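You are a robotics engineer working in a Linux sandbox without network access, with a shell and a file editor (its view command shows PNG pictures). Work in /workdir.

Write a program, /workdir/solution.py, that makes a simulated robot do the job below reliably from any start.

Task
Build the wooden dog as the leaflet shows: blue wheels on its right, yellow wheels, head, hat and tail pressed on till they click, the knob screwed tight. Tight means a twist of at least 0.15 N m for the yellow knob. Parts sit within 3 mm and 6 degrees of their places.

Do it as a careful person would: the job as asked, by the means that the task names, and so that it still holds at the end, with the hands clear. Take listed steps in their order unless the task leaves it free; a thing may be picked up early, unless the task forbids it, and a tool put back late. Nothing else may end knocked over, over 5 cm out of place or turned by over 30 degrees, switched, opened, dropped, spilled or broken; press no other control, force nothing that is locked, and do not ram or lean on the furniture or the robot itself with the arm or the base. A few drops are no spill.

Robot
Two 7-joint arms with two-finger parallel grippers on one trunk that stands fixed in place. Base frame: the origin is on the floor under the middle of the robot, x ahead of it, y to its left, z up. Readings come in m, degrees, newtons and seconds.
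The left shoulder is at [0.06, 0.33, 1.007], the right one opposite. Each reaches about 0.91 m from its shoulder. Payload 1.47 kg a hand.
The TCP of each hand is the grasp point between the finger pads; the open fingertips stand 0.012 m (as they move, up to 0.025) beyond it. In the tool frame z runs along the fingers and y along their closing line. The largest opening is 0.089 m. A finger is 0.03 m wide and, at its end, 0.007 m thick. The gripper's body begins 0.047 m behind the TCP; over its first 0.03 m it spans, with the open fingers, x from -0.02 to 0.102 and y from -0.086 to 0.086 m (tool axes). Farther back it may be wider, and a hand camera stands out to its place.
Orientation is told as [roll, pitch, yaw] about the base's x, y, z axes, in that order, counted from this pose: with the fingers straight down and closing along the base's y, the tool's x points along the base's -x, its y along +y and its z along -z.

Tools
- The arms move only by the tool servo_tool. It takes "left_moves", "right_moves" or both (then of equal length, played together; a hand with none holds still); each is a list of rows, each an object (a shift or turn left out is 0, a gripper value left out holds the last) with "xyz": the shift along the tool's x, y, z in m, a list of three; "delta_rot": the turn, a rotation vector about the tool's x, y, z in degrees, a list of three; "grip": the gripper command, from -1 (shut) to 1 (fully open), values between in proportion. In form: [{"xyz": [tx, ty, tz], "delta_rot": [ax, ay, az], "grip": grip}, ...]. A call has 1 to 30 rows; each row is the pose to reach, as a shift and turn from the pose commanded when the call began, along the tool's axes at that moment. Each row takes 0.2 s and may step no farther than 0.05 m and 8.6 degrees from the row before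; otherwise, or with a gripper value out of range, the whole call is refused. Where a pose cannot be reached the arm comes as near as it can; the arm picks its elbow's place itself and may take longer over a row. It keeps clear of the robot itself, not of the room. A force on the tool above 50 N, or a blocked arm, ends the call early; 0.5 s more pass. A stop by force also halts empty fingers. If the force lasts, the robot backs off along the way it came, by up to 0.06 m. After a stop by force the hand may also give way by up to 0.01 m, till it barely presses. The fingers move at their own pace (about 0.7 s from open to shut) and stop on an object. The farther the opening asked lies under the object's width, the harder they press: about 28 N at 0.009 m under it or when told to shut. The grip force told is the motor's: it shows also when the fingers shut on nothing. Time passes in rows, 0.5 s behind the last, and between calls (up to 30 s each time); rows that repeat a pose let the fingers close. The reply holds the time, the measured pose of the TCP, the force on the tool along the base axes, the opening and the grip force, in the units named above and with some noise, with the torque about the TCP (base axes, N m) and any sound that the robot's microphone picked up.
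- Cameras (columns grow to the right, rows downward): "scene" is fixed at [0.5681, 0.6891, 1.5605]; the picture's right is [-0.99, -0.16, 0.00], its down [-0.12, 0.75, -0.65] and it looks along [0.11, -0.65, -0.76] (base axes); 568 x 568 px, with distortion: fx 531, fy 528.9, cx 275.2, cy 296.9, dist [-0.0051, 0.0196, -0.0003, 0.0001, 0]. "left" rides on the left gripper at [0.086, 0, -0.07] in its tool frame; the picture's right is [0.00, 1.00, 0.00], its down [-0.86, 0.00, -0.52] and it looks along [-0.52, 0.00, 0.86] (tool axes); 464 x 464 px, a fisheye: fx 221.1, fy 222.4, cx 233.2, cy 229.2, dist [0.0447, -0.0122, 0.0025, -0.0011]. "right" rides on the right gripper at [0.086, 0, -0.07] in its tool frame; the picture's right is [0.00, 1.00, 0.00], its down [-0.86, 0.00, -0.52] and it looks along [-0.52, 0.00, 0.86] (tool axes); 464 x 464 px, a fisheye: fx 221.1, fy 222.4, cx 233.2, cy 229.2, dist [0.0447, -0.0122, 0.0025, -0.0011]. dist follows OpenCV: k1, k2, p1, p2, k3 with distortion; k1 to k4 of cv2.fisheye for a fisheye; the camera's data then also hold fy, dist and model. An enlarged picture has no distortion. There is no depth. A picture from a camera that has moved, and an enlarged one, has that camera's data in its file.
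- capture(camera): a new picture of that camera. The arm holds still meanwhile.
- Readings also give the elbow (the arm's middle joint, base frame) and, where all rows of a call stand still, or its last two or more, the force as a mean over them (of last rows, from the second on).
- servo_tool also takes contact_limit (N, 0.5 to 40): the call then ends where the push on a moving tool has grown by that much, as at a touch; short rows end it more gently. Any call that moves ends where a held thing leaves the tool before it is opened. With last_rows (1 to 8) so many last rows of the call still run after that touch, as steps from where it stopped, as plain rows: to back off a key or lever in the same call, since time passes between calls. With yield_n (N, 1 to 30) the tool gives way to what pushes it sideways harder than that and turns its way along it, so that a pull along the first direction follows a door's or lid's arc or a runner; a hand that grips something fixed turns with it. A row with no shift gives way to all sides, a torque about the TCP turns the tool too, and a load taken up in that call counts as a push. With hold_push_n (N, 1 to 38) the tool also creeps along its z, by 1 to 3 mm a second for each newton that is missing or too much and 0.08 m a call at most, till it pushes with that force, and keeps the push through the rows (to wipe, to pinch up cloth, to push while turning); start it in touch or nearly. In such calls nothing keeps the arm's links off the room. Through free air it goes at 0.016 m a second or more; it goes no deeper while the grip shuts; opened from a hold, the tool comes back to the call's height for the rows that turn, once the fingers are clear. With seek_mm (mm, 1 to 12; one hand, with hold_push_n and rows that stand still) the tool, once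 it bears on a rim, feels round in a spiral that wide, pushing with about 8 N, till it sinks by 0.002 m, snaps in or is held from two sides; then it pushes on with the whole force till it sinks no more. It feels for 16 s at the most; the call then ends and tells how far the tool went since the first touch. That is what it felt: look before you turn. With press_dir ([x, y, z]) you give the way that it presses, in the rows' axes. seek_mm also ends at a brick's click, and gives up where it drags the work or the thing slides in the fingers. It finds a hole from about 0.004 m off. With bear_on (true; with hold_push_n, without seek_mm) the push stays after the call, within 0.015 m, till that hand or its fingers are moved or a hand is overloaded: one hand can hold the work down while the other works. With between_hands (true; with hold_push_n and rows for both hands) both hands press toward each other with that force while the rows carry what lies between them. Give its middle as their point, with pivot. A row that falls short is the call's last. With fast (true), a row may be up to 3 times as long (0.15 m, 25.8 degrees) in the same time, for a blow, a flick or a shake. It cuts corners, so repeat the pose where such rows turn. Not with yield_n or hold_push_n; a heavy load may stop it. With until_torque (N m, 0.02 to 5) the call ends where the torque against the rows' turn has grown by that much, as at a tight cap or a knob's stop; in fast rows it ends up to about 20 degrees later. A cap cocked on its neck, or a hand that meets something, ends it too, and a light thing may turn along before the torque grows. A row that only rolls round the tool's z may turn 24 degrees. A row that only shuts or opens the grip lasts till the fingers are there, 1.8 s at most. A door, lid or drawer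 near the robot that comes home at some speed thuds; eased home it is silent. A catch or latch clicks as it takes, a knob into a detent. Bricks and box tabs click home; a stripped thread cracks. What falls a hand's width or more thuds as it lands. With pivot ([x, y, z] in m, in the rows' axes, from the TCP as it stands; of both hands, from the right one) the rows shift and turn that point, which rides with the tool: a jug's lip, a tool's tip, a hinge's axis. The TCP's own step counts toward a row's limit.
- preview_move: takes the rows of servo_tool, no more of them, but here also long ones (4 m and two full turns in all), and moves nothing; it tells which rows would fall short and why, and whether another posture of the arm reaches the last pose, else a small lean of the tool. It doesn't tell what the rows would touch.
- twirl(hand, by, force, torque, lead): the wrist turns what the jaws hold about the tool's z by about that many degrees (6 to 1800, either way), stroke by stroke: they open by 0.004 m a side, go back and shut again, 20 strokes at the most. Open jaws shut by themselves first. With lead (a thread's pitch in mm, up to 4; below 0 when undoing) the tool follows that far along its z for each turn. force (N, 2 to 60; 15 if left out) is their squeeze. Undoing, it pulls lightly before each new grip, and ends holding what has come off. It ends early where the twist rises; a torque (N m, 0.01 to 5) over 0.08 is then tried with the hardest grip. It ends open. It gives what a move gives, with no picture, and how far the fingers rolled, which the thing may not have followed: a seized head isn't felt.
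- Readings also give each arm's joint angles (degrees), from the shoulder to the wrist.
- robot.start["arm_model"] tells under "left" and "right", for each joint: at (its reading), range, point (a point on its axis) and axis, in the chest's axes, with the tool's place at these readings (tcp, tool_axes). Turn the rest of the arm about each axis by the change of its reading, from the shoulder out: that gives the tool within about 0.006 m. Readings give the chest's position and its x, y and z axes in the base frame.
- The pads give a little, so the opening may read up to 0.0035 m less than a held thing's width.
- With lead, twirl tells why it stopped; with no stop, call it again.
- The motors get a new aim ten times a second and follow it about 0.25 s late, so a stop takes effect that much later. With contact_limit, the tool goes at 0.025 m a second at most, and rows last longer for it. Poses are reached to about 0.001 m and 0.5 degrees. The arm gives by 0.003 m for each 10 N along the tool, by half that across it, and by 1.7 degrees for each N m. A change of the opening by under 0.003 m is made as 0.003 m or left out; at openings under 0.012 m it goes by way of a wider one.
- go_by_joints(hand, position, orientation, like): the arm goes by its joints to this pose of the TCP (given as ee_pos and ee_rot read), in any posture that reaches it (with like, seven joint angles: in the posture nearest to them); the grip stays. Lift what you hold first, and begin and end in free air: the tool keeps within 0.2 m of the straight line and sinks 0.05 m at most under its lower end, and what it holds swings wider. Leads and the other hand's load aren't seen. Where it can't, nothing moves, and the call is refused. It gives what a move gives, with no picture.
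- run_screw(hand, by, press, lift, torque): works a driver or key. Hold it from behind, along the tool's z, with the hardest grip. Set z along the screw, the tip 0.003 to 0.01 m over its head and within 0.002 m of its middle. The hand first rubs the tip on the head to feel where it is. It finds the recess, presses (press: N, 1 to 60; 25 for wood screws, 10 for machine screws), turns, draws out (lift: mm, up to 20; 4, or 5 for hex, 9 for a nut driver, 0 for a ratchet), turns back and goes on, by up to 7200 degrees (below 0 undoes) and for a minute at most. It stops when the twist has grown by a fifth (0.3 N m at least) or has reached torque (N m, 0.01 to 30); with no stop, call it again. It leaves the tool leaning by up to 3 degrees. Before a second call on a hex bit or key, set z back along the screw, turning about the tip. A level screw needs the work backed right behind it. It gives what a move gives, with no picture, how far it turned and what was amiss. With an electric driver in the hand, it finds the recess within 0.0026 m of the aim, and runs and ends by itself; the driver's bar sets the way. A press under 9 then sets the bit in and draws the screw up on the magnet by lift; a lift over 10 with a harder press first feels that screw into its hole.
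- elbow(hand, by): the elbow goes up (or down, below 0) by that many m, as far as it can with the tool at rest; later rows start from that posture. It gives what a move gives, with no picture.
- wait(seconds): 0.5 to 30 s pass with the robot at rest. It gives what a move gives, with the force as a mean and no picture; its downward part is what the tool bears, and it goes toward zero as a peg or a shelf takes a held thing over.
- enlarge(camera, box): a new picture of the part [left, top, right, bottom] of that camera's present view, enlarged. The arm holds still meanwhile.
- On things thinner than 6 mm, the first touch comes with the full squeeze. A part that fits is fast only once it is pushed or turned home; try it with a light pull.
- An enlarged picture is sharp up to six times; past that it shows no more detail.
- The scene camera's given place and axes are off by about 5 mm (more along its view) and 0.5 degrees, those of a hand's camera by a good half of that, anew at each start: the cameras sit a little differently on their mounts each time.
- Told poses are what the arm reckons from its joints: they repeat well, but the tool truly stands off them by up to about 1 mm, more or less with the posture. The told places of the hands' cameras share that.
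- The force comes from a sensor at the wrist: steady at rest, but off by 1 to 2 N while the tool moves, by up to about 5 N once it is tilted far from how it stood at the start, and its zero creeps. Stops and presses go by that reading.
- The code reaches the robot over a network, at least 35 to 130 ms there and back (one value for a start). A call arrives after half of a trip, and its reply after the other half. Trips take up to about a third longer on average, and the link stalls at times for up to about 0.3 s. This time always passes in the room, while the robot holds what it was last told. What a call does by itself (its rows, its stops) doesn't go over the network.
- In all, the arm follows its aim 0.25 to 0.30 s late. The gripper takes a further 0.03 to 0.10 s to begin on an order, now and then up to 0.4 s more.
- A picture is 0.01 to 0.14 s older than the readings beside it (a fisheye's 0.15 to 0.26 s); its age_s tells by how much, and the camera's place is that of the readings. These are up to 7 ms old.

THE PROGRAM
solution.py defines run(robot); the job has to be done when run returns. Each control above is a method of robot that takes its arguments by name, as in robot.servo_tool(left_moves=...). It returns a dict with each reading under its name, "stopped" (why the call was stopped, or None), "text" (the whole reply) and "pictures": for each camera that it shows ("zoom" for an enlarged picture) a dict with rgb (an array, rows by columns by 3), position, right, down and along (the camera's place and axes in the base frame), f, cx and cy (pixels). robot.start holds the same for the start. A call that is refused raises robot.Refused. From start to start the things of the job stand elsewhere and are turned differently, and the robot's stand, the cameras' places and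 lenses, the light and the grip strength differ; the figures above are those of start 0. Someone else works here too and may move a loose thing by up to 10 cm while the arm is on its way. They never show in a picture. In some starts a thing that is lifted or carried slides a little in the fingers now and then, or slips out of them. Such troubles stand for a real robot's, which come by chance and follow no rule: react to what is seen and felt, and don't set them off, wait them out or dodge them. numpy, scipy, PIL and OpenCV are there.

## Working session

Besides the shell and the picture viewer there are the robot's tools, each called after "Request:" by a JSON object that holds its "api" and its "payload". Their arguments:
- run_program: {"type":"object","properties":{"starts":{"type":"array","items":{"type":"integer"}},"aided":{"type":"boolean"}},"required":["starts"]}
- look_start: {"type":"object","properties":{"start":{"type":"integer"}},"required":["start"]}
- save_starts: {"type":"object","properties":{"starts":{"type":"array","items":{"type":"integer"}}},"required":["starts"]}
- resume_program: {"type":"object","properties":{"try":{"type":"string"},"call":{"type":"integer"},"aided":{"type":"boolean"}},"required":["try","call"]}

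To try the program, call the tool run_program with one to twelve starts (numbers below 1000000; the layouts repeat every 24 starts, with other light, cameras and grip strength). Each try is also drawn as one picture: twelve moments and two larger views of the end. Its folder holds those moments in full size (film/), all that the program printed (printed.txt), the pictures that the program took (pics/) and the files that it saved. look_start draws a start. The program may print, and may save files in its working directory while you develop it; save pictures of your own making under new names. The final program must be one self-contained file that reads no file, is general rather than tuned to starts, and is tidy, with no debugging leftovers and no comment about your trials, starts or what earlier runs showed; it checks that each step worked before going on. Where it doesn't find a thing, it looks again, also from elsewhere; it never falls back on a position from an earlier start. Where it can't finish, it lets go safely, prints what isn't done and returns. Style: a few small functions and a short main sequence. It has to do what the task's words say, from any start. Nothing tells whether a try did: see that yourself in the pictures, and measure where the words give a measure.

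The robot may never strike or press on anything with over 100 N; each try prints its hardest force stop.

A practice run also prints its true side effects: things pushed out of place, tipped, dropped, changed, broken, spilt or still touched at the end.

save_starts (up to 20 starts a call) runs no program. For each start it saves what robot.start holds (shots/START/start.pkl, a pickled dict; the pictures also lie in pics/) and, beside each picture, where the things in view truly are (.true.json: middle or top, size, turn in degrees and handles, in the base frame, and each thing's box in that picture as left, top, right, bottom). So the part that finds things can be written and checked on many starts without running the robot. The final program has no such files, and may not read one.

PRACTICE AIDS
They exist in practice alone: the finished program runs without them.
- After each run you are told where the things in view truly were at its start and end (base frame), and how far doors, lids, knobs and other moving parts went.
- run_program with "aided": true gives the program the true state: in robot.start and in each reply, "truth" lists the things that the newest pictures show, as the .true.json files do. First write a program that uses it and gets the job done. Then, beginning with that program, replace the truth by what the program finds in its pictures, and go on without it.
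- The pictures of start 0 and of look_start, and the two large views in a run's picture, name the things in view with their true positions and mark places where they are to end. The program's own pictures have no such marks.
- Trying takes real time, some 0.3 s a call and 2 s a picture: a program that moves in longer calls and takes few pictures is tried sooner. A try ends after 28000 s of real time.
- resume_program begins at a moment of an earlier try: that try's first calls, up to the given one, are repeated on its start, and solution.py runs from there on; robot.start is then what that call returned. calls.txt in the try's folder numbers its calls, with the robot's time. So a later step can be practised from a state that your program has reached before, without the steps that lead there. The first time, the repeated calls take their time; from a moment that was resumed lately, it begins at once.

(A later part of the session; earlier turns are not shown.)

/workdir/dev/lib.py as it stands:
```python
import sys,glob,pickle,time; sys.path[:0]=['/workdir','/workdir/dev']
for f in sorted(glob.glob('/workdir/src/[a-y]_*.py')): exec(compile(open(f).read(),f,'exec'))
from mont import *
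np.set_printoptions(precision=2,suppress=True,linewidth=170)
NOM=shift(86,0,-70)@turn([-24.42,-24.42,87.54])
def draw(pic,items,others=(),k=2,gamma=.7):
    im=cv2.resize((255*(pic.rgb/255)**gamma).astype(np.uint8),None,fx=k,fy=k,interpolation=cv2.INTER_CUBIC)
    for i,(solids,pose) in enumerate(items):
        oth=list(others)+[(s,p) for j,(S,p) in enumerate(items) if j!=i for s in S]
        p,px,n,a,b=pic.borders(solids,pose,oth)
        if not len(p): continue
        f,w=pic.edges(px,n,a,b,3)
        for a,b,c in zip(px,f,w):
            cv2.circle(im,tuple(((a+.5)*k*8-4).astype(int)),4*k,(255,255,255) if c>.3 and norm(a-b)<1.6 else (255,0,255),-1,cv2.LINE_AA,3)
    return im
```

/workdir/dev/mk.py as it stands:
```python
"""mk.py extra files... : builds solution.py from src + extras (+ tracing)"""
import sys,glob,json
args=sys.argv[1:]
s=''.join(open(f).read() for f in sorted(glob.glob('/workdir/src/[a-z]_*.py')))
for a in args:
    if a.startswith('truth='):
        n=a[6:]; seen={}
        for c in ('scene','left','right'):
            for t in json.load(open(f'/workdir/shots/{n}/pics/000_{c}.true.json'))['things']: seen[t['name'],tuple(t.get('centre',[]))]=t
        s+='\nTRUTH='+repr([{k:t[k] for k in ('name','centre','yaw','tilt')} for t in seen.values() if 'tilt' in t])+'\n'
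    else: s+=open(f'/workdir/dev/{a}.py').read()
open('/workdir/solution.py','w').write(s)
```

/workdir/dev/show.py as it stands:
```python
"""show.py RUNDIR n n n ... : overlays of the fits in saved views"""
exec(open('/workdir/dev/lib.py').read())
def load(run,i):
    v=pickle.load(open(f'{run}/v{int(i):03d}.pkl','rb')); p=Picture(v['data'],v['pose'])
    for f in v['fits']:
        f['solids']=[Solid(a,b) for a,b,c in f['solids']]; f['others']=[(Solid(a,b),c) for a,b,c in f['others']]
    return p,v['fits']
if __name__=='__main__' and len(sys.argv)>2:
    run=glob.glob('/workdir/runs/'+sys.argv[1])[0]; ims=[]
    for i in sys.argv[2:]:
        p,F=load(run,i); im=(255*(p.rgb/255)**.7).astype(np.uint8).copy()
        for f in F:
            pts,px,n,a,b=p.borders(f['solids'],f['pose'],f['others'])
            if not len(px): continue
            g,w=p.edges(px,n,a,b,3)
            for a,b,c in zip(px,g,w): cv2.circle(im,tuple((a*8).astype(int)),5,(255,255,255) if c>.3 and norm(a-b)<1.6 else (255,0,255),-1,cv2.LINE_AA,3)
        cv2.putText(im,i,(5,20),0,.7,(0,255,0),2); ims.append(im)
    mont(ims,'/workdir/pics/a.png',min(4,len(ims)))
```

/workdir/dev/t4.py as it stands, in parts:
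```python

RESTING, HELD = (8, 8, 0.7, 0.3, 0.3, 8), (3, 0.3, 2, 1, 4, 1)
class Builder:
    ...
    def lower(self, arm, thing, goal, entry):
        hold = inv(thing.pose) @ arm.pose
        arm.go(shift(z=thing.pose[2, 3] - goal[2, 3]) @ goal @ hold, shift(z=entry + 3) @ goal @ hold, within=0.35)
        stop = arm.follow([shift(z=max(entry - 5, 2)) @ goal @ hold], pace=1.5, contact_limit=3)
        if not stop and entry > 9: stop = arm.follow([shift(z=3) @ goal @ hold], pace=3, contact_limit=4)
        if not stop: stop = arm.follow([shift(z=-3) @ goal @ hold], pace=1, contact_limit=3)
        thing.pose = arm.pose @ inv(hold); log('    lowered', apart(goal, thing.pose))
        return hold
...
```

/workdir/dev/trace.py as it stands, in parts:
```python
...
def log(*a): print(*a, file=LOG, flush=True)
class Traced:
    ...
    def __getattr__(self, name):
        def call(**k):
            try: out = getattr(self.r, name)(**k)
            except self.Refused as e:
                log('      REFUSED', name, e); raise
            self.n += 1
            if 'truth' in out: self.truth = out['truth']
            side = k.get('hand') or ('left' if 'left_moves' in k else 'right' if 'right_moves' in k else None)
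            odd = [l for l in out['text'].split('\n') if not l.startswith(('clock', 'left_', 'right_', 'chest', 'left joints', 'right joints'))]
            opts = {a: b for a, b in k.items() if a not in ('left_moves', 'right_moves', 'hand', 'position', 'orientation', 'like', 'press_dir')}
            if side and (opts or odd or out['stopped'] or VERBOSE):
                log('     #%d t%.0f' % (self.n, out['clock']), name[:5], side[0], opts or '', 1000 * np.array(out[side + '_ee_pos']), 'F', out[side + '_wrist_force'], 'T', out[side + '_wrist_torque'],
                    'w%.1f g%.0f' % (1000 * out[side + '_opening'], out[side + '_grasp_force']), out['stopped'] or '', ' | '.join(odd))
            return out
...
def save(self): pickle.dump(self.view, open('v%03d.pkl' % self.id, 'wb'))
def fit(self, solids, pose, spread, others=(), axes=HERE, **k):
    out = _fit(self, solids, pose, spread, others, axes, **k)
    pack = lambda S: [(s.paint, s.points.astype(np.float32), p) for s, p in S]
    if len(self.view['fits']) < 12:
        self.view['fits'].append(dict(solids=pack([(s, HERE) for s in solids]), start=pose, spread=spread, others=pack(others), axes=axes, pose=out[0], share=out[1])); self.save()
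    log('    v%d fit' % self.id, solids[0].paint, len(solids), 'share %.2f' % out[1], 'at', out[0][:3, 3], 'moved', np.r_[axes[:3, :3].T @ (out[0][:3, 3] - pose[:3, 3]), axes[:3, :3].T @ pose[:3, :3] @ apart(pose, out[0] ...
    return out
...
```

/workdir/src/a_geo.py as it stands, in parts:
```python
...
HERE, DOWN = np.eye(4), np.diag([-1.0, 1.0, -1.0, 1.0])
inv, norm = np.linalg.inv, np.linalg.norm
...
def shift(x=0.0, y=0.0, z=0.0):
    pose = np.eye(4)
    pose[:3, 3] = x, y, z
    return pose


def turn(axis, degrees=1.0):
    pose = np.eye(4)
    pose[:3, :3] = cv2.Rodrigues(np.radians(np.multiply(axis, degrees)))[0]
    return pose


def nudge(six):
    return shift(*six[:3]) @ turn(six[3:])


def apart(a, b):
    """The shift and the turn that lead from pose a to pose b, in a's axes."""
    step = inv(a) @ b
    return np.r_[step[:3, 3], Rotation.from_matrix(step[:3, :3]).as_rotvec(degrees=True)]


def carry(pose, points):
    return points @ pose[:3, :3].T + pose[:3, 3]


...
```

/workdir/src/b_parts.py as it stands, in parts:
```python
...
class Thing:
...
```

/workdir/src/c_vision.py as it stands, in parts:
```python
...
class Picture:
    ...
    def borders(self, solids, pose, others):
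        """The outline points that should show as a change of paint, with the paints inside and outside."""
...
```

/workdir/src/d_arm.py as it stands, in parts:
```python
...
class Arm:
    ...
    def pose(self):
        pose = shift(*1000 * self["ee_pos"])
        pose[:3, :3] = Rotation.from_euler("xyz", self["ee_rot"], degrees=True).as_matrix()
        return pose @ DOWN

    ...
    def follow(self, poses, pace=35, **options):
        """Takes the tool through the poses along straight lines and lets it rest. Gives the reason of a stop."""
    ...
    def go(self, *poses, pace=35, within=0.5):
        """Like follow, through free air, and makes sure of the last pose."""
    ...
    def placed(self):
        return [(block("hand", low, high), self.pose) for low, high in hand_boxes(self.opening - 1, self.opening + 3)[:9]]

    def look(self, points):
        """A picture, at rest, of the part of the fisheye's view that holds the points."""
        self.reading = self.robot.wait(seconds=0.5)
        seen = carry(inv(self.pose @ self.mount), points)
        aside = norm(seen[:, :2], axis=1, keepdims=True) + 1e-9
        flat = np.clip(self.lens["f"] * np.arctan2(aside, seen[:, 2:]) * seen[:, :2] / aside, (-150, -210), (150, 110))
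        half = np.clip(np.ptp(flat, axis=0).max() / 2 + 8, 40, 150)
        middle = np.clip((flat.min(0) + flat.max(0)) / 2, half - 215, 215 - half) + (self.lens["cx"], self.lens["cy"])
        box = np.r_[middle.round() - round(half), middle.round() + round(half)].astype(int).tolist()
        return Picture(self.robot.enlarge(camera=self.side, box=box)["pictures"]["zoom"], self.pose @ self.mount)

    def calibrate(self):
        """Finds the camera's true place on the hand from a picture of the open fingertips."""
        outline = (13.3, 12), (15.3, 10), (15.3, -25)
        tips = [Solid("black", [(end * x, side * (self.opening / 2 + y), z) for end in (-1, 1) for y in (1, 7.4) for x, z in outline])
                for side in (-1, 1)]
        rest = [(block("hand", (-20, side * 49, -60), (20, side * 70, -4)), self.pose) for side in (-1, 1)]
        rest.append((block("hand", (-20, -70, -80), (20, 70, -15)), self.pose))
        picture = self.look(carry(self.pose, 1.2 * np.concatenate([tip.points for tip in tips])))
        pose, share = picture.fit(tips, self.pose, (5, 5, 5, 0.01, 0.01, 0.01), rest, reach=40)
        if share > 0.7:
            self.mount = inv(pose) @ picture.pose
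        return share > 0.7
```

View /workdir/pics/a.png

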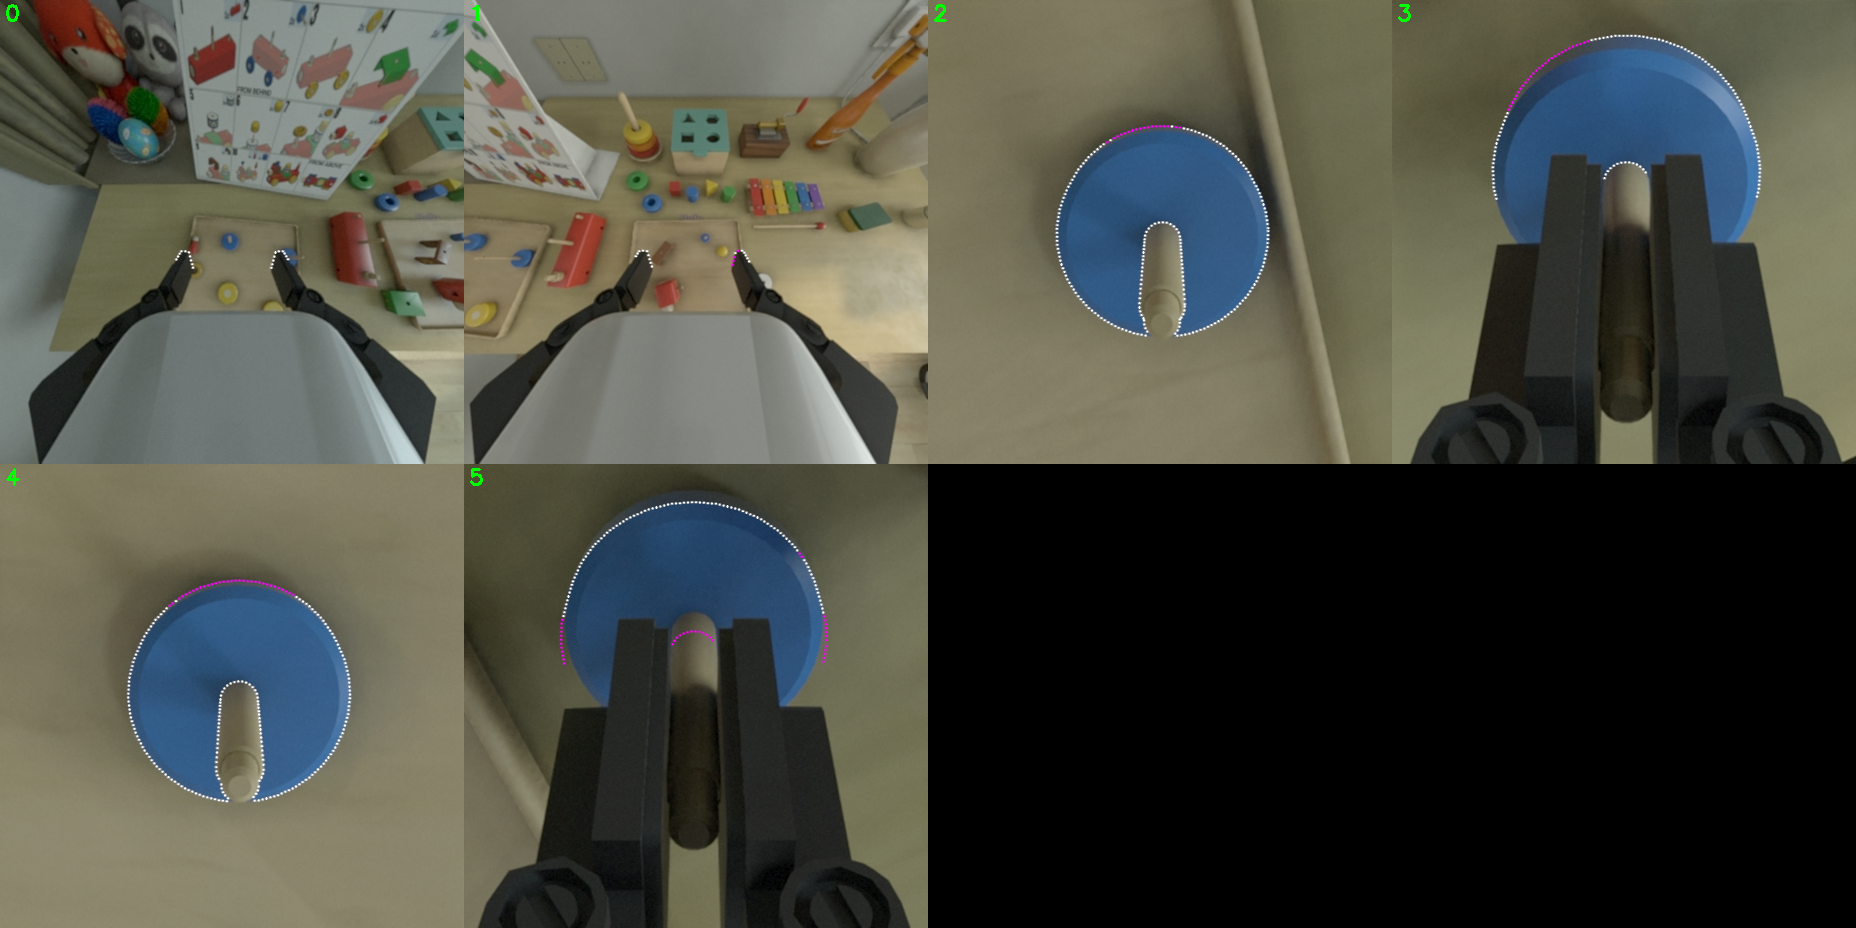

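```bash
cd /workdir && cat > dev/e4.py <<'E'
exec(open('/workdir/dev/show.py').read().split("if __name__")[0])
for i,col,r in ((5,228,range(14,62,3)),(3,170,range(36,70,3)),(4,238,range(108,130,2))):
    p,F=load('runs/010_start0',i)
    logs=np.log(cv2.GaussianBlur(p.rgb,(0,0),.8)+4); t=np.dstack([logs[...,0]-logs[...,1],logs[...,2]-logs[...,1],.3*logs.max(2)]); t-=np.median(t[:,:60].reshape(-1,3),0)
    print(i)
    for y in r: print(y,p.rgb[y,col].astype(int),t[y,col],round(float(p.paints['blue'][y,col]),2))
E
python dev/e4.py
```

```text
5
14 [29 26 16] [ 0.01 -0.01 -0.14] 0.0
17 [27 26 16] [-0.02 -0.02 -0.16] 0.0
20 [23 23 15] [-0.05 -0.   -0.2 ] 0.0
23 [21 21 13] [-0.05  0.04 -0.22] 0.0
26 [22 25 22] [-0.14  0.32 -0.18] 0.16
29 [22 26 29] [-0.18  0.49 -0.13] 0.31
32 [22 26 29] [-0.19  0.5  -0.13] 0.34
35 [21 26 31] [-0.24  0.56 -0.11] 0.42
38 [18 32 52] [-0.52  0.84  0.02] 0.8
41 [15 36 65] [-0.79  0.96  0.09] 0.94
44 [14 35 65] [-0.8   0.98  0.09] 0.94
47 [14 34 64] [-0.81  0.97  0.09] 0.94
50 [15 35 66] [-0.77  0.98  0.09] 0.91
53 [14 34 64] [-0.79  0.98  0.09] 0.93
56 [17 41 74] [-0.8   0.96  0.12] 0.96
59 [16 43 76] [-0.88  0.95  0.13] 1.0
3
36 [57 56 35] [ 0.01 -0.07 -0.07] 0.0
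39 [57 55 34] [ 0.03 -0.08 -0.07] 0.0
42 [58 56 34] [ 0.02 -0.08 -0.07] 0.0
45 [59 57 34] [ 0.02 -0.09 -0.07] 0.0
48 [54 52 33] [ 0.02 -0.05 -0.09] 0.0
51 [50 48 35] [ 0.02  0.06 -0.12] 0.0
54 [40 40 33] [-0.01  0.19 -0.17] 0.0
57 [40 40 35] [-0.02  0.25 -0.17] 0.05
60 [40 42 38] [-0.04  0.3  -0.17] 0.11
63 [32 39 52] [-0.2   0.63 -0.1 ] 0.45
66 [22 38 68] [-0.47  0.9  -0.03] 0.71
69 [22 39 70] [-0.51  0.92 -0.01] 0.73
4
108 [54 52 36] [-0.01 -0.01 -0.16] 0.0
110 [51 48 33] [-0.01 -0.01 -0.18] 0.0
112 [48 45 31] [ 0.01 -0.   -0.2 ] 0.0
114 [40 38 27] [-0.01  0.04 -0.24] 0.0
116 [49 49 44] [-0.06  0.2  -0.2 ] 0.03
118 [51 55 53] [-0.12  0.31 -0.17] 0.18
120 [41 53 65] [-0.29  0.53 -0.11] 0.5
122 [24 48 78] [-0.62  0.76 -0.06] 0.87
124 [21 49 83] [-0.78  0.81 -0.04] 0.91
126 [22 49 83] [-0.79  0.81 -0.05] 0.91
128 [21 49 83] [-0.78  0.82 -0.04] 0.91
```

```bash
cd /workdir && python - <<'E'
s=open('src/c_vision.py').read()
a=s.index('    def fit(self')
s=s[:a]+'''    def fit(self, solids, pose, spread, others=(), axes=HERE, reaches=(5, 12, 28)):
        """Moves solids onto their edges, by about spread along and round the axes. Gives the pose and the share that fits."""
        frame = axes.copy()
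        frame[:3, 3] = carry(pose, solids[0].points.mean(0))
        within = inv(frame) @ pose

        def moved(six):
            return frame @ nudge(six) @ within

        def errors(six, points, found, normals):
            return ((self.pixels(carry(moved(six), points)) - found) * normals).sum(1)

        def misfit(six, edges, weight, scale):
            error = errors(six, *edges) / scale
            return np.r_[six / spread, 0.6 * np.sign(error) * np.sqrt(weight * np.log1p(error ** 2))]

        def attempt(widest):
            six = np.zeros(6)
            for reach in (widest, widest // 2 + 1, widest // 4 + 2, 3):
                points, pixels, normals, inner, outer = self.borders(solids, moved(six), list(others))
                if len(points) < 10:
                    return np.zeros(6), 0.0
                found, weight = self.edges(pixels, normals, inner, outer, reach)
                edges = points, found, normals
                six = least_squares(misfit, six, x_scale=np.minimum(spread, 1), max_nfev=8, args=(edges, weight, max(reach / 4, 0.8))).x
            return six, np.mean(np.minimum(2 * weight, 1) * (np.abs(errors(six, *edges)) < 1.6))

        six, share = max(map(attempt, reaches), key=lambda result: result[1] - 0.012 * norm(result[0] / spread) ** 2)
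        return moved(six), share
'''
open('src/c_vision.py','w').write(s)
s=open('src/d_arm.py').read()
s=s.replace("picture = self.look(carry(self.pose, 1.2 * np.concatenate([tip.points for tip in tips])))","picture = self.look(carry(self.pose, np.array([(0, -64, 10), (0, 64, 10)])))")
s=s.replace("rest, reach=40)","rest, reaches=(12, 28, 48))").replace("+ 8, 40, 150)","+ 8, 64, 150)")
open('src/d_arm.py','w').write(s)
s=open('dev/t4.py').read()
s=s.replace("(3, 0.3, 2, 1, 4, 1)","(2.5, 0.4, 2.5, 0.6, 2, 0.6)")
a=s.index("        arm.go(shift(z=thing.pose[2, 3] - goal[2, 3])"); b=s.index("        stop = arm.follow([shift(z=max")
s=s[:a]+'''        arm.go(shift(z=thing.pose[2, 3] - goal[2, 3]) @ goal @ hold)
        arm.follow([shift(z=entry + 4) @ goal @ hold], pace=4, contact_limit=4); log('    near', apart(goal, arm.pose @ inv(hold)))
        arm.go(shift(z=entry + 3) @ goal @ hold, within=0.35); log('    aligned', apart(goal, arm.pose @ inv(hold)))
'''+s[b:]
open('dev/t4.py','w').write(s)
s=open('dev/trace.py').read()
s=s.replace("out['stopped'] or '', ' | '.join(odd))","(out['stopped'] or '').replace('the force on the tool changed by as much as was asked','TOUCH')[:90], ' | '.join(l for l in odd if not l.startswith('stopped'))[:300])")
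open('dev/trace.py','w').write(s)
E
python dev/mk.py aided truth=0 t4 trace
```

```text
(no output)
```

Request:
{"api": "run_program", "payload": {"starts": [0]}}

```text
start 0: the program ran to its end; ended at 260 s after 172 calls; force stops 0; side effects: none; picture: runs/011_start0/film.png
truly, at the start (base frame, m): wooden dog body middle [0.699, -0.006, 0.751], turned -6.0 degrees; blue wheel with axle middle [0.673, 0.153, 0.747], turned 115.0 degrees; blue wheel with axle middle [0.716, 0.307, 0.747], turned 121.0 degrees; gold dog collar middle [0.641, 0.399, 0.715], turned 51.0 degrees; pair of dog ears middle [0.685, -0.219, 0.727], turned 54.0 degrees; green saddle middle [0.567, -0.111, 0.718], turned 179.0 degrees; little drum middle [0.615, -0.467, 0.718], turned -91.0 degrees; yellow wheel middle [0.545, 0.204, 0.717], turned 44.0 degrees; yellow wheel middle [0.588, 0.312, 0.717], turned 16.0 degrees; wooden dog head middle [0.588, -0.248, 0.733], turned 17.0 degrees; yellow knob middle [0.69, -0.373, 0.721], turned 164.0 degrees; wooden dog tail middle [0.707, 0.404, 0.719], turned -6.0 degrees; little blue hat middle [0.726, -0.329, 0.723], turned 92.0 degrees; tray of dog parts middle [0.644, -0.279, 0.712], turned -89.0 degrees
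truly, at the end (base frame, m): wooden dog body middle [0.598, 0.063, 0.759], turned 96.0 degrees; blue wheel with axle middle [0.55, -0.053, 0.742], turned 101.0 degrees; blue wheel with axle middle [0.666, 0.099, 0.742], turned 87.0 degrees; gold dog collar middle [0.641, 0.399, 0.715], turned 51.0 degrees; pair of dog ears middle [0.685, -0.219, 0.727], turned 54.0 degrees; green saddle middle [0.567, -0.111, 0.718], turned 179.0 degrees; little drum middle [0.615, -0.467, 0.718], turned -91.0 degrees; yellow wheel middle [0.558, -0.013, 0.719], turned 10.0 degrees; yellow wheel middle [0.651, 0.063, 0.719], turned 169.0 degrees; wooden dog head middle [0.588, -0.248, 0.733], turned 17.0 degrees; yellow knob middle [0.69, -0.373, 0.721], turned 164.0 degrees; wooden dog tail middle [0.707, 0.406, 0.719], turned 61.0 degrees; little blue hat middle [0.726, -0.329, 0.723], turned 92.0 degrees; tray of wheels middle [0.645, 0.276, 0.712], turned -96.0 degrees; left birch drawer middle [0.631, 0.044, 0.591], slid to 0.0 (shut 0.0, open 0.304); blue stacking ring middle [0.835, -0.17, 0.714], turned -90.0 degrees
truly, parts that move: top grey drawer slides from 0 (shut) to 296 (open) mm: 0 at the start, 0 to 0 on the way, 0 at the end; left birch drawer slides from 0 (shut) to 304 (open) mm: 0 at the start, 0 to 0 on the way, 0 at the end; middle birch drawer slides from 0 (shut) to 304 (open) mm: 0 at the start, 0 to 0 on the way, 0 at the end
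```

```bash
cd /workdir && cut -c1-200 runs/011_start0/log.txt | sed -n '14,62p'; python dev/show.py '011*' 0 5 6 7 8 9 11 12
```

```text
    aligned [ 0.19 -0.13  3.87  0.   -0.25 -0.07]
     #32 t48 servo l {'contact_limit': 3} [555.  -20.4 769.5] F [0.3, 0.0, -1.0] T [-0.03, 0.03, -0.02] w7.9 g28  
     #33 t50 servo l {'contact_limit': 3} [555.1 -20.3 769. ] F [0.4, -0.1, -0.7] T [-0.02, 0.03, 0.0] w7.9 g28 stopped in row 3 (left hand): TOUCH; the commanded pose now lies on the row's line, as f
    lowered [-0.21  0.01  0.85  0.06  0.23 -0.17]
TAKE blue wheel 35
   plan blue wheel left cost 0.42 grip [  1.78  -3.09 -61.3  -15.69   9.06 119.2 ] goal [618.74  81.46 705.  ]
    v4 fit blue 3 share 0.97 at [715.45 306.43 709.78] moved [-0.55 -0.57 -0.22 -0.09  0.1  -1.29]
     #43 t68 servo l {'contact_limit': 6} [712.2 306.8 770.7] F [0.3, -0.1, -0.6] T [0.01, 0.03, -0.01] w22.3 g0  
    gripped 7.9 8 [-0.06  0.66 -0.21 -0.38  0.1  -0.04]
    v5 fit blue 3 share 0.74 at [617.65  81.93 716.5 ] moved [-0.73  0.05  0.73 -0.08 -1.43 -0.04]
     #52 t79 servo l {'contact_limit': 4} [614.2  83.6 771.7] F [0.4, 0.0, -1.1] T [-0.02, 0.03, -0.02] w7.9 g28  
    near [ 0.14 -0.27  4.51  0.24  0.09 -0.2 ]
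    aligned [ 0.14 -0.07  3.31  0.24  0.09 -0.2 ]
     #57 t84 servo l {'contact_limit': 3} [614.9  84.  768.7] F [0.3, 0.3, -0.9] T [-0.06, 0.02, -0.03] w7.9 g28  
     #58 t85 servo l {'contact_limit': 3} [615.1  84.3 767.9] F [0.4, 0.0, -0.4] T [-0.02, 0.03, -0.02] w7.9 g28 stopped in row 3 (left hand): TOUCH; the commanded pose now lies on the row's line, as 
    lowered [-0.45  0.07  0.68 -0.29 -0.04  0.29]
TAKE body 60
   plan body right cost 1.25 grip [  3.13   8.43 -89.74  23.51  40.73 -56.77] goal [599.13  23.5  743.  ]
    v6 fit red 5 share 0.99 at [697.88  -6.99 704.61] moved [-1.12 -0.99 -0.39 -0.03  0.29  0.48]
     #73 t114 servo r {'contact_limit': 6} [700.9 -15.3 793.8] F [-0.1, 0.0, 0.7] T [-0.06, 0.02, 0.0] w22.3 g0  
    gripped 7.9 8 [ 0.08 -0.21 -0.54  0.28  0.11  0.02]
    v7 fit red 5 share 0.10 at [637.12  -1.45 819.68] moved [-1.95  0.09 -3.28 -0.22  1.21  0.2 ]
    v7 fit blue 3 share 0.75 at [551.04 -36.97 706.27] moved [ -7.65 -14.72   0.42  -0.07  -0.01  -0.17]
    v7 fit blue 3 share 0.31 at [637.79  85.03 705.75] moved [18.99  3.12  0.08 -0.04  0.01  3.14]
spacing 149.70062352834915
     #81 t127 servo r {'contact_limit': 4} [534.1  74.4 823. ] F [0.1, -0.3, -0.5] T [-0.05, 0.14, 0.05] w7.7 g28 stopped in row 3 (right hand): TOUCH; the commanded pose now lies on the row's line, a
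    near [-0.52 75.35  0.45 -0.09  0.34  0.13]
    aligned [-0.35 62.94  1.02 -0.02  0.17 -0.01]
     #86 t133 servo r {'contact_limit': 3} [534.6  74.6 803.1] F [-0.1, -0.2, -2.7] T [0.06, 0.15, 0.03] w7.7 g28  
     #87 t135 servo r {'contact_limit': 4} [534.8  74.1 793.7] F [-0.3, -0.4, -1.6] T [-0.06, 0.12, 0.01] w7.7 g28 stopped in row 6 (right hand): TOUCH; the commanded pose now lies on the row's line, 
    lowered [ 0.54 47.01 -0.24  0.5  -0.42  0.52]
BODY DOWN 87
    v9 fit red 5 share 0.03 at [604.53  18.54 791.25] moved [ 0.45  2.05  0.23 -0.03  0.01  0.65]
TAKE yellow wheel 93
   plan yellow wheel left cost 0.65 grip [  0.     0.   -25.92   0.     0.    60.  ] goal [560.1  -23.24 817.71]
    v10 fit yellow 2 share 0.97 at [545.61 203.68 710.98] moved [ 0.61 -0.32  1.03 -0.09 -0.06  0.04]
     #106 t168 servo l {'contact_limit': 6} [545.8 203.5 736.9] F [-0.2, 0.2, -0.1] T [-0.02, -0.03, 0.01] w61.7 g0  
    gripped 47.5 48 [-0.27 -0.16  0.    0.43  0.08  0.16]
    v11 fit yellow 2 share 0.97 at [559.62 -23.24 828.76] moved [-0.16 -0.21 -0.48  0.33  1.56 -0.01]
    v11 fit red 5 share 0.04 at [605.84  16.48 791.21] moved [ 1.31 -2.06 -0.04 -0.01  0.   -1.85]
     #115 t180 servo l {'contact_limit': 4} [561.  -24.1 857.9] F [0.0, 0.3, 0.0] T [-0.03, -0.01, 0.0] w47.5 g27  
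    near [-0.28  0.61 14.89  0.22  0.32 -0.14]
    aligned [-0.48  0.27 13.1   0.07 -0.22 -0.03]
     #120 t186 servo l {'contact_limit': 3} [560.3 -24.  847.3] F [0.2, 0.1, -0.3] T [-0.02, 0.02, 0.0] w47.5 g27  
     #121 t187 servo l {'contact_limit': 4} [560.9 -24.1 846.4] F [0.0, 0.0, -0.1] T [0.0, -0.01, 0.01] w47.5 g27  
     #122 t189 servo l {'contact_limit': 3} [560.2 -24.2 840.4] F [0.1, 0.0, -0.2] T [0.02, 0.02, 0.0] w47.5 g28  
    lowered [ 0.49  0.16 -2.61  0.18  0.19  0.36]
WHEEL DOWN 122
     #123 t191 servo l {'hold_push_n': 5} [560.4 -23.5 828.1] F [0.1, 0.2, -0.2] T [-0.02, 0.01, 0.0] w47.5 g28  
```

View /workdir/pics/a.png

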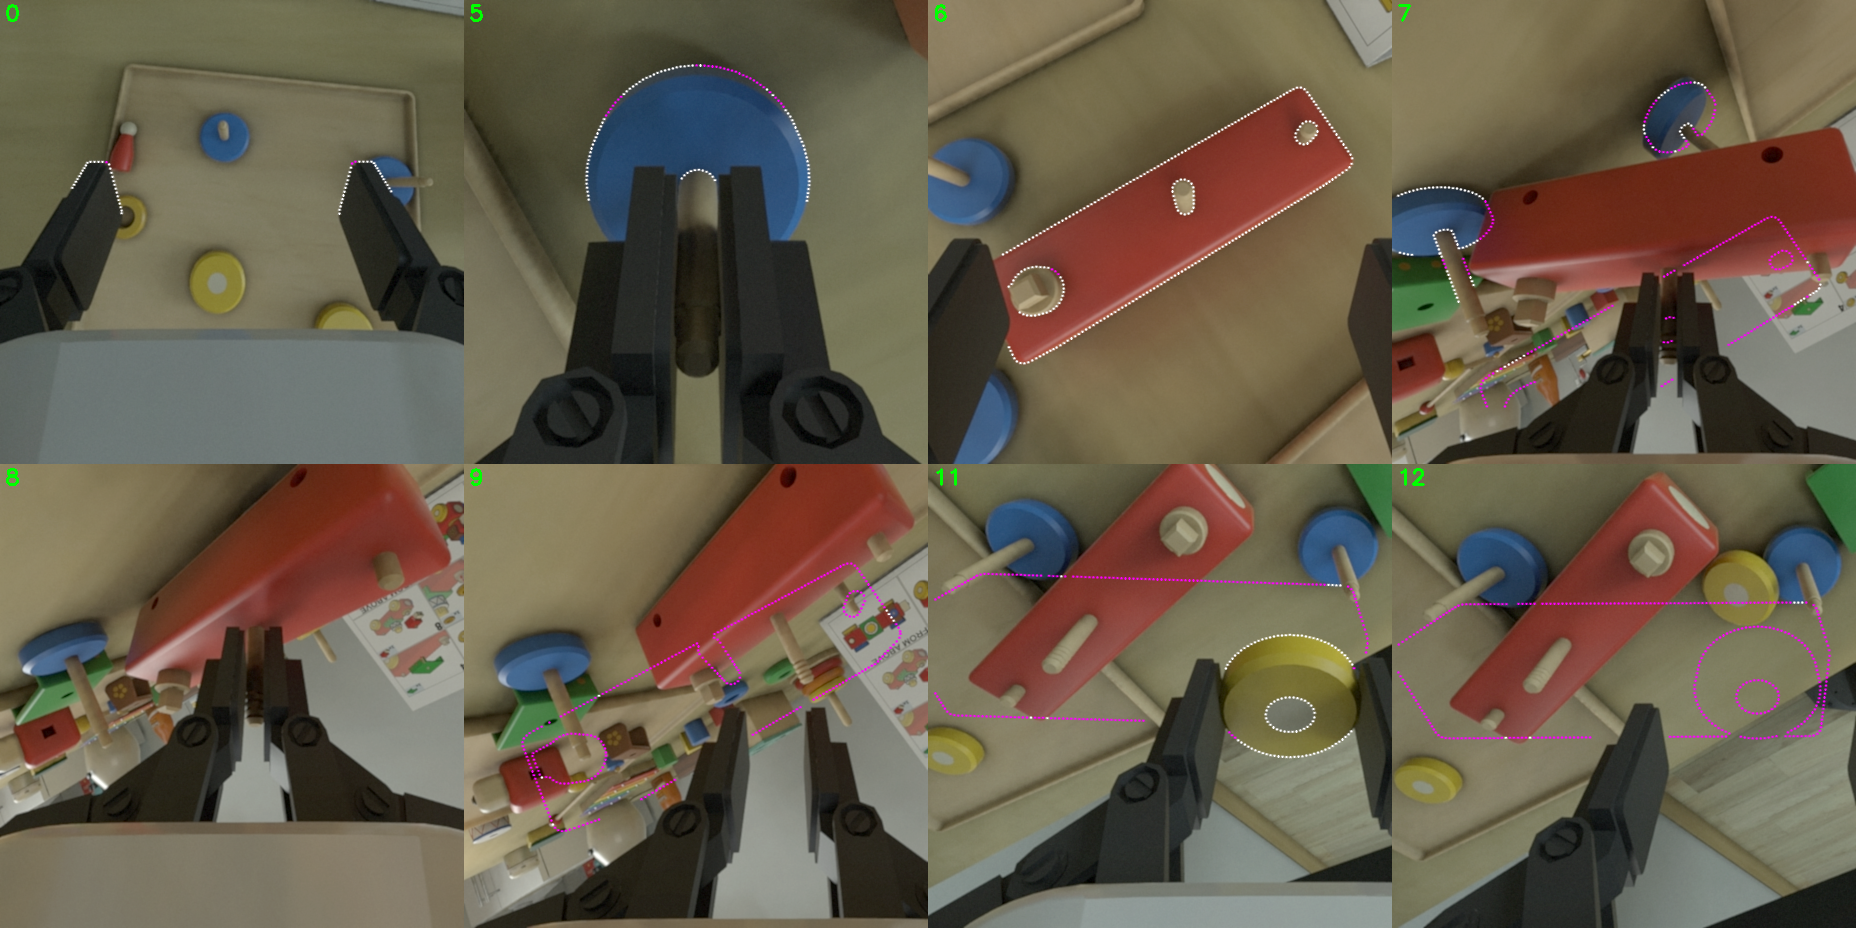

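```bash
cd /workdir && ls runs/011_start0/film; sed -n '72,82p' runs/011_start0/calls.txt | cut -c1-200
```

```text
00_0s.png
01_20s.png
02_37s.png
03_55s.png
04_73s.png
05_93s.png
06_111s.png
07_135s.png
08_166s.png
09_197s.png
10_234s.png
11_260s.png
72 110.8 s servo_tool
73 113.8 s servo_tool
74 115.3 s servo_tool
75 120.2 s servo_tool
76 122.2 s servo_tool
77 123.3 s wait
78 123.3 s enlarge
79 125.2 s servo_tool
80 126.2 s servo_tool
81 127.4 s servo_tool
82 128.4 s servo_tool
```

View /workdir/runs/011_start0/film.png

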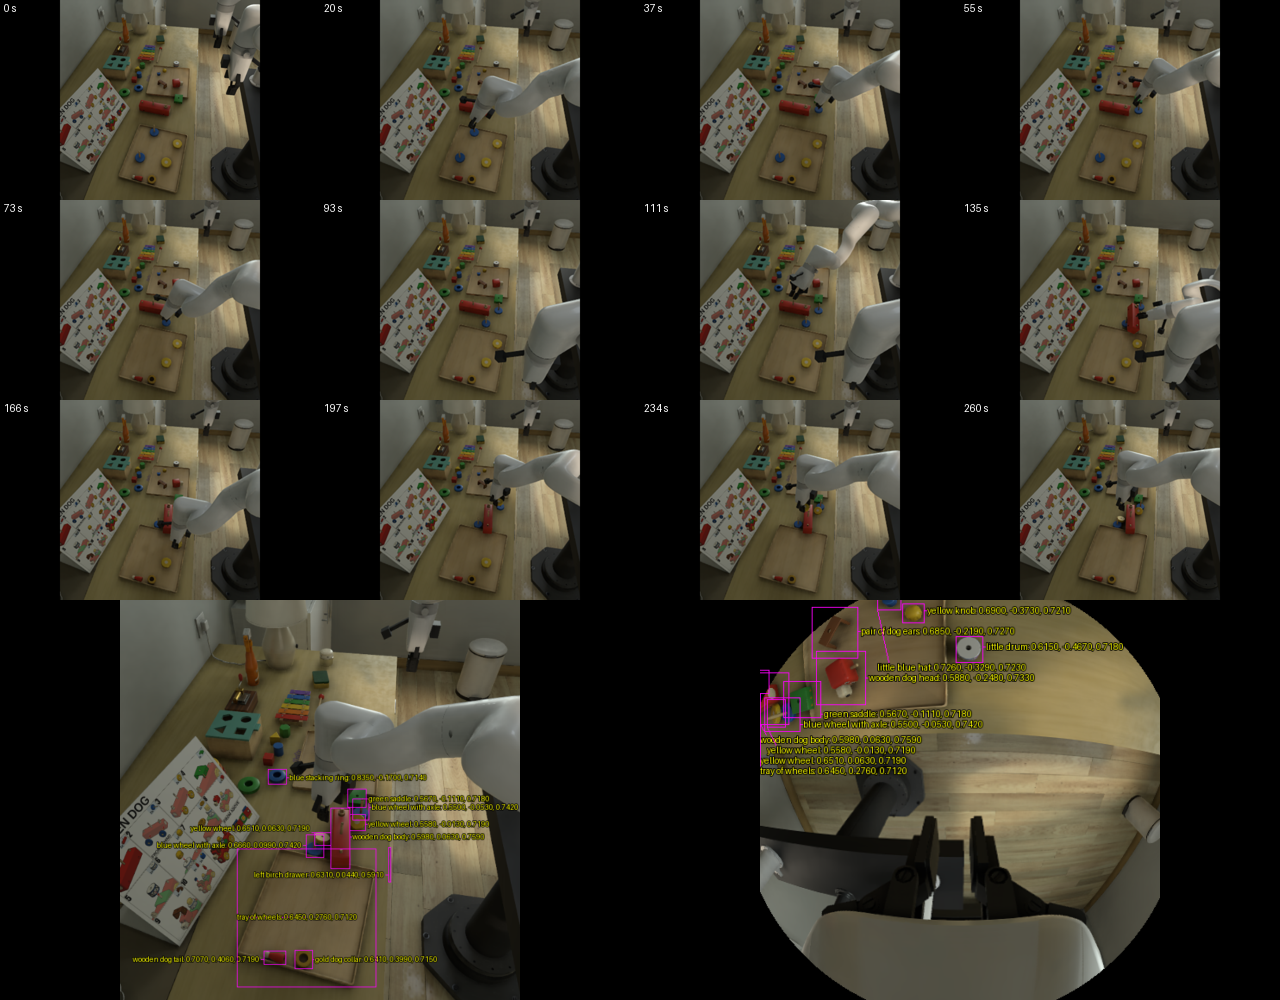

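```bash
cd /workdir && cat >> dev/mk.py <<'E'
E
python - <<'E'
s=open('/workdir/dev/mk.py').read()
s=s.replace("    else: s+=open","""    elif a.startswith('start='):
        import pickle,numpy as np
        st=pickle.load(open(f'/workdir/shots/{a[6:]}/start.pkl','rb'))
        plain=lambda v:{k:plain(x) for k,x in v.items() if k not in('rgb','text')} if isinstance(v,dict) else np.asarray(v).tolist()
        s+='\\nSTART='+repr(plain(st))+'\\n'
    else: s+=open""")
open('/workdir/dev/mk.py','w').write(s)
E
cat > dev/t5.py <<'E'

def run(robot):
    now = robot.start; log(list(now)); robot.start = START
    arm = Arm(robot, 'right'); arm.reading = now
    arm.mount = shift(86,0,-70)@turn([-24.42,-24.42,87.54])@nudge([4.77,0.72,-3.01,.11,.03,0])
    body = Thing('body', shift(697.88,-6.99,704.61)@turn(Z,174.5)); hold = inv(body.pose) @ arm.pose; base = body.pose
    def see(tag):
        body.pose = arm.pose @ inv(hold); log(tag, arm['wrist_torque'], arm.opening, arm['grasp_force'])
        arm.look(body.points()).fit(body.solids, body.pose, (3,3,3,5,5,5), arm.placed(), arm.pose)
    see('gripped')
    arm.go(shift(z=120) @ arm.pose, within=3); see('up')
    goal = shift(599,0,890) @ turn(Z,240) @ turn(X,90)
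    way = arm.way(goal @ hold); log(len(way))
    for i in range(2, len(way) + 2, 3):
        arm.go(*way[i-2:i+1], within=3); see('way %d lean %.0f' % (i, np.degrees(np.arccos((arm.pose @ inv(hold))[2,2]))))
E
python dev/mk.py start=0 t5 trace
```

```text
(no output)
```

Request:
{"api": "resume_program", "payload": {"try": "011_start0", "call": 74}}

```text
start 0: the program ran to its end; ended at 131 s after 14 calls; force stops 0; side effects: pup body is still touched; picture: runs/012_start0/film.png
truly, at the start (base frame, m): wooden dog body middle [0.699, -0.006, 0.751], turned -6.0 degrees; blue wheel with axle middle [0.673, 0.153, 0.747], turned 115.0 degrees; blue wheel with axle middle [0.716, 0.307, 0.747], turned 121.0 degrees; gold dog collar middle [0.641, 0.399, 0.715], turned 51.0 degrees; pair of dog ears middle [0.685, -0.219, 0.727], turned 54.0 degrees; green saddle middle [0.567, -0.111, 0.718], turned 179.0 degrees; little drum middle [0.615, -0.467, 0.718], turned -91.0 degrees; yellow wheel middle [0.545, 0.204, 0.717], turned 44.0 degrees; yellow wheel middle [0.588, 0.312, 0.717], turned 16.0 degrees; wooden dog head middle [0.588, -0.248, 0.733], turned 17.0 degrees; yellow knob middle [0.69, -0.373, 0.721], turned 164.0 degrees; wooden dog tail middle [0.707, 0.404, 0.719], turned -6.0 degrees; little blue hat middle [0.726, -0.329, 0.723], turned 92.0 degrees; tray of dog parts middle [0.644, -0.279, 0.712], turned -89.0 degrees
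truly, at the end (base frame, m): wooden dog body middle [0.556, 0.04, 0.867], turned 74.0 degrees; blue wheel with axle middle [0.559, -0.022, 0.742], turned 105.0 degrees; blue wheel with axle middle [0.619, 0.082, 0.742], turned 89.0 degrees; gold dog collar middle [0.641, 0.399, 0.715], turned 51.0 degrees; pair of dog ears middle [0.685, -0.219, 0.727], turned 54.0 degrees; green saddle middle [0.567, -0.111, 0.718], turned 179.0 degrees; little drum middle [0.615, -0.467, 0.718], turned -91.0 degrees; yellow wheel middle [0.545, 0.204, 0.717], turned 44.0 degrees; yellow wheel middle [0.588, 0.312, 0.717], turned 16.0 degrees; wooden dog head middle [0.588, -0.248, 0.733], turned 17.0 degrees; yellow knob middle [0.69, -0.373, 0.721], turned 164.0 degrees; wooden dog tail middle [0.707, 0.406, 0.719], turned 58.0 degrees; little blue hat middle [0.726, -0.329, 0.723], turned 92.0 degrees; tray of wheels middle [0.645, 0.276, 0.712], turned -96.0 degrees; left birch drawer middle [0.631, 0.044, 0.591], slid to 0.0 (shut 0.0, open 0.304); tray of dog parts middle [0.644, -0.279, 0.712], turned -89.0 degrees
truly, parts that move: top grey drawer slides from 0 (shut) to 296 (open) mm: 0 at the start, 0 to 0 on the way, 0 at the end; left birch drawer slides from 0 (shut) to 304 (open) mm: 0 at the start, 0 to 0 on the way, 0 at the end
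```

```bash
cd /workdir; ls runs; cut -c1-260 runs/012*/log.txt
```

```text
003_start0
004_start0
005_start0
006_start0
007_start0
008_start0
009_start1
009_start13
009_start6
010_start0
011_start0
012_start0
['stopped', 'text', 'clock', 'left_ee_pos', 'left_ee_rot', 'left_wrist_force', 'left_mean force', 'left_wrist_torque', 'left_opening', 'left_grasp_force', 'left_joint angles', 'left_elbow', 'right_ee_pos', 'right_ee_rot', 'right_wrist_force', 'right_mean force
gripped [-0.05 -0.04 -0.01] 7.9 27.6
    v0 fit red 5 share 0.99 at [698.47  -6.91 704.5 ] moved [ 0.22  0.43  0.37 -0.01 -0.34  0.08]
up [-0.06 -0.04 -0.05] 7.9 27.9
    v1 fit red 5 share 1.00 at [698.3   -7.48 824.39] moved [ 0.07  0.03  0.76  0.16 -0.4   0.09]
7
way 2 lean 32 [0.04 0.14 0.02] 7.9 28.5
    v2 fit red 5 share 0.96 at [673.71 -19.95 828.88] moved [-0.21  0.72 -0.21  0.06 -0.32  0.26]
way 5 lean 77 [0.16 0.19 0.08] 7.9 28.6
    v3 fit red 5 share 0.04 at [619.8  -16.77 869.95] moved [-1.6  -3.92  0.2   3.96 -2.5   0.72]
way 8 lean 90 [0.05 0.15 0.04] 7.7 27.8
    v4 fit red 5 share 0.04 at [598.05  -4.31 888.66] moved [-1.29 -4.21  0.37  3.96 -2.1   1.1 ]
```

```bash
cd /workdir && python dev/show.py '012*' 1 2 3 4; cut -c1-200 runs/008_start0/log.txt | tail -12
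```

```text
R [ 520.  -150.3  879.8] [  0.   -0.2 -90.2] F [0.  0.2 0.1] [-0.04  0.    0.  ] 0.0888 0.0 [ 23.  10.  -1. 119.   0.  50. -68.] 2.2 None
L [520.   71.  999.5] [  0.2 -53.3 -90.1] F [ 0.4  1.  -1.5] [-0.25  0.03 -0.06] 0.0888 0.0 [  1.   3.  11. 120.  62.  62.  67.] 7.0 None
R [ 520.1 -149.8  880. ] [ 0.000e+00 -1.000e-01  1.798e+02] F [-0.2 -0.2 -0.1] [ 0.02 -0.03  0.  ] 0.0 23.0 [ 24.  11.  -3. 119.   1.  51.  21.] 14.8 None
above [706.8  -6.7 867.1] [  0.4 -35.2  84.5] F [-0.6  0.1 -0.1] [ 0.   -0.08 -0.05] 0.03 0.1 [10. 48. 14. 72. 29. 50. 96.] 22.9 None
down [706.9  -7.9 786.7] [ -0.3 -35.   84.7] F [-0.4  0.   0.3] [-0.02 -0.06 -0.04] 0.03 0.1 [10. 55. 14. 73. 31. 42. 91.] 24.4 None
down2 [706.8  -6.9 787.8] [ -0.3 -35.   84.8] F [-0.5 -0.2  0. ] [ 0.03 -0.06 -0.04] 0.03 0.0 [10. 55. 14. 73. 31. 42. 91.] 25.4 None
shut [706.5  -6.8 787.5] [ -0.3 -35.   84.8] F [-0.4  0.  -0.6] [-0.01 -0.07 -0.03] 0.0079 27.8 [10. 55. 14. 73. 31. 42. 91.] 27.4 None
up [707.5  -6.7 846.6] [  0.2 -34.9  84.4] F [-0.5  0.1 -3.1] [ 0.   -0.1  -0.05] 0.0079 28.0 [10. 50. 13. 72. 30. 48. 95.] 30.7 None
roll [616.5 -23.5 895. ] [ 1.000e-01 -5.100e+00  1.141e+02] F [-0.3 -0.1 -3. ] [ 0.11 -0.04  0.  ] 0.0079 27.9 [24. 36.  4. 79.  3. 65. 92.] 33.4 None
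roll [587.1 -17.3 876.5] [1.00e-01 2.51e+01 1.45e+02] F [-0.1 -0.2 -2.8] [0.14 0.09 0.02] 0.0079 28.6 [ 40.  28.  -2.  98. -30.  50.  92.] 36.0 None
roll [569.3 -36.6 849.2] [1.000e-01 5.510e+01 1.744e+02] F [-0.2 -0.4 -3.1] [0.08 0.11 0.07] 0.0079 27.5 [  54.   22.  -18.  122. -101.   30.  136.] 38.4 None
```

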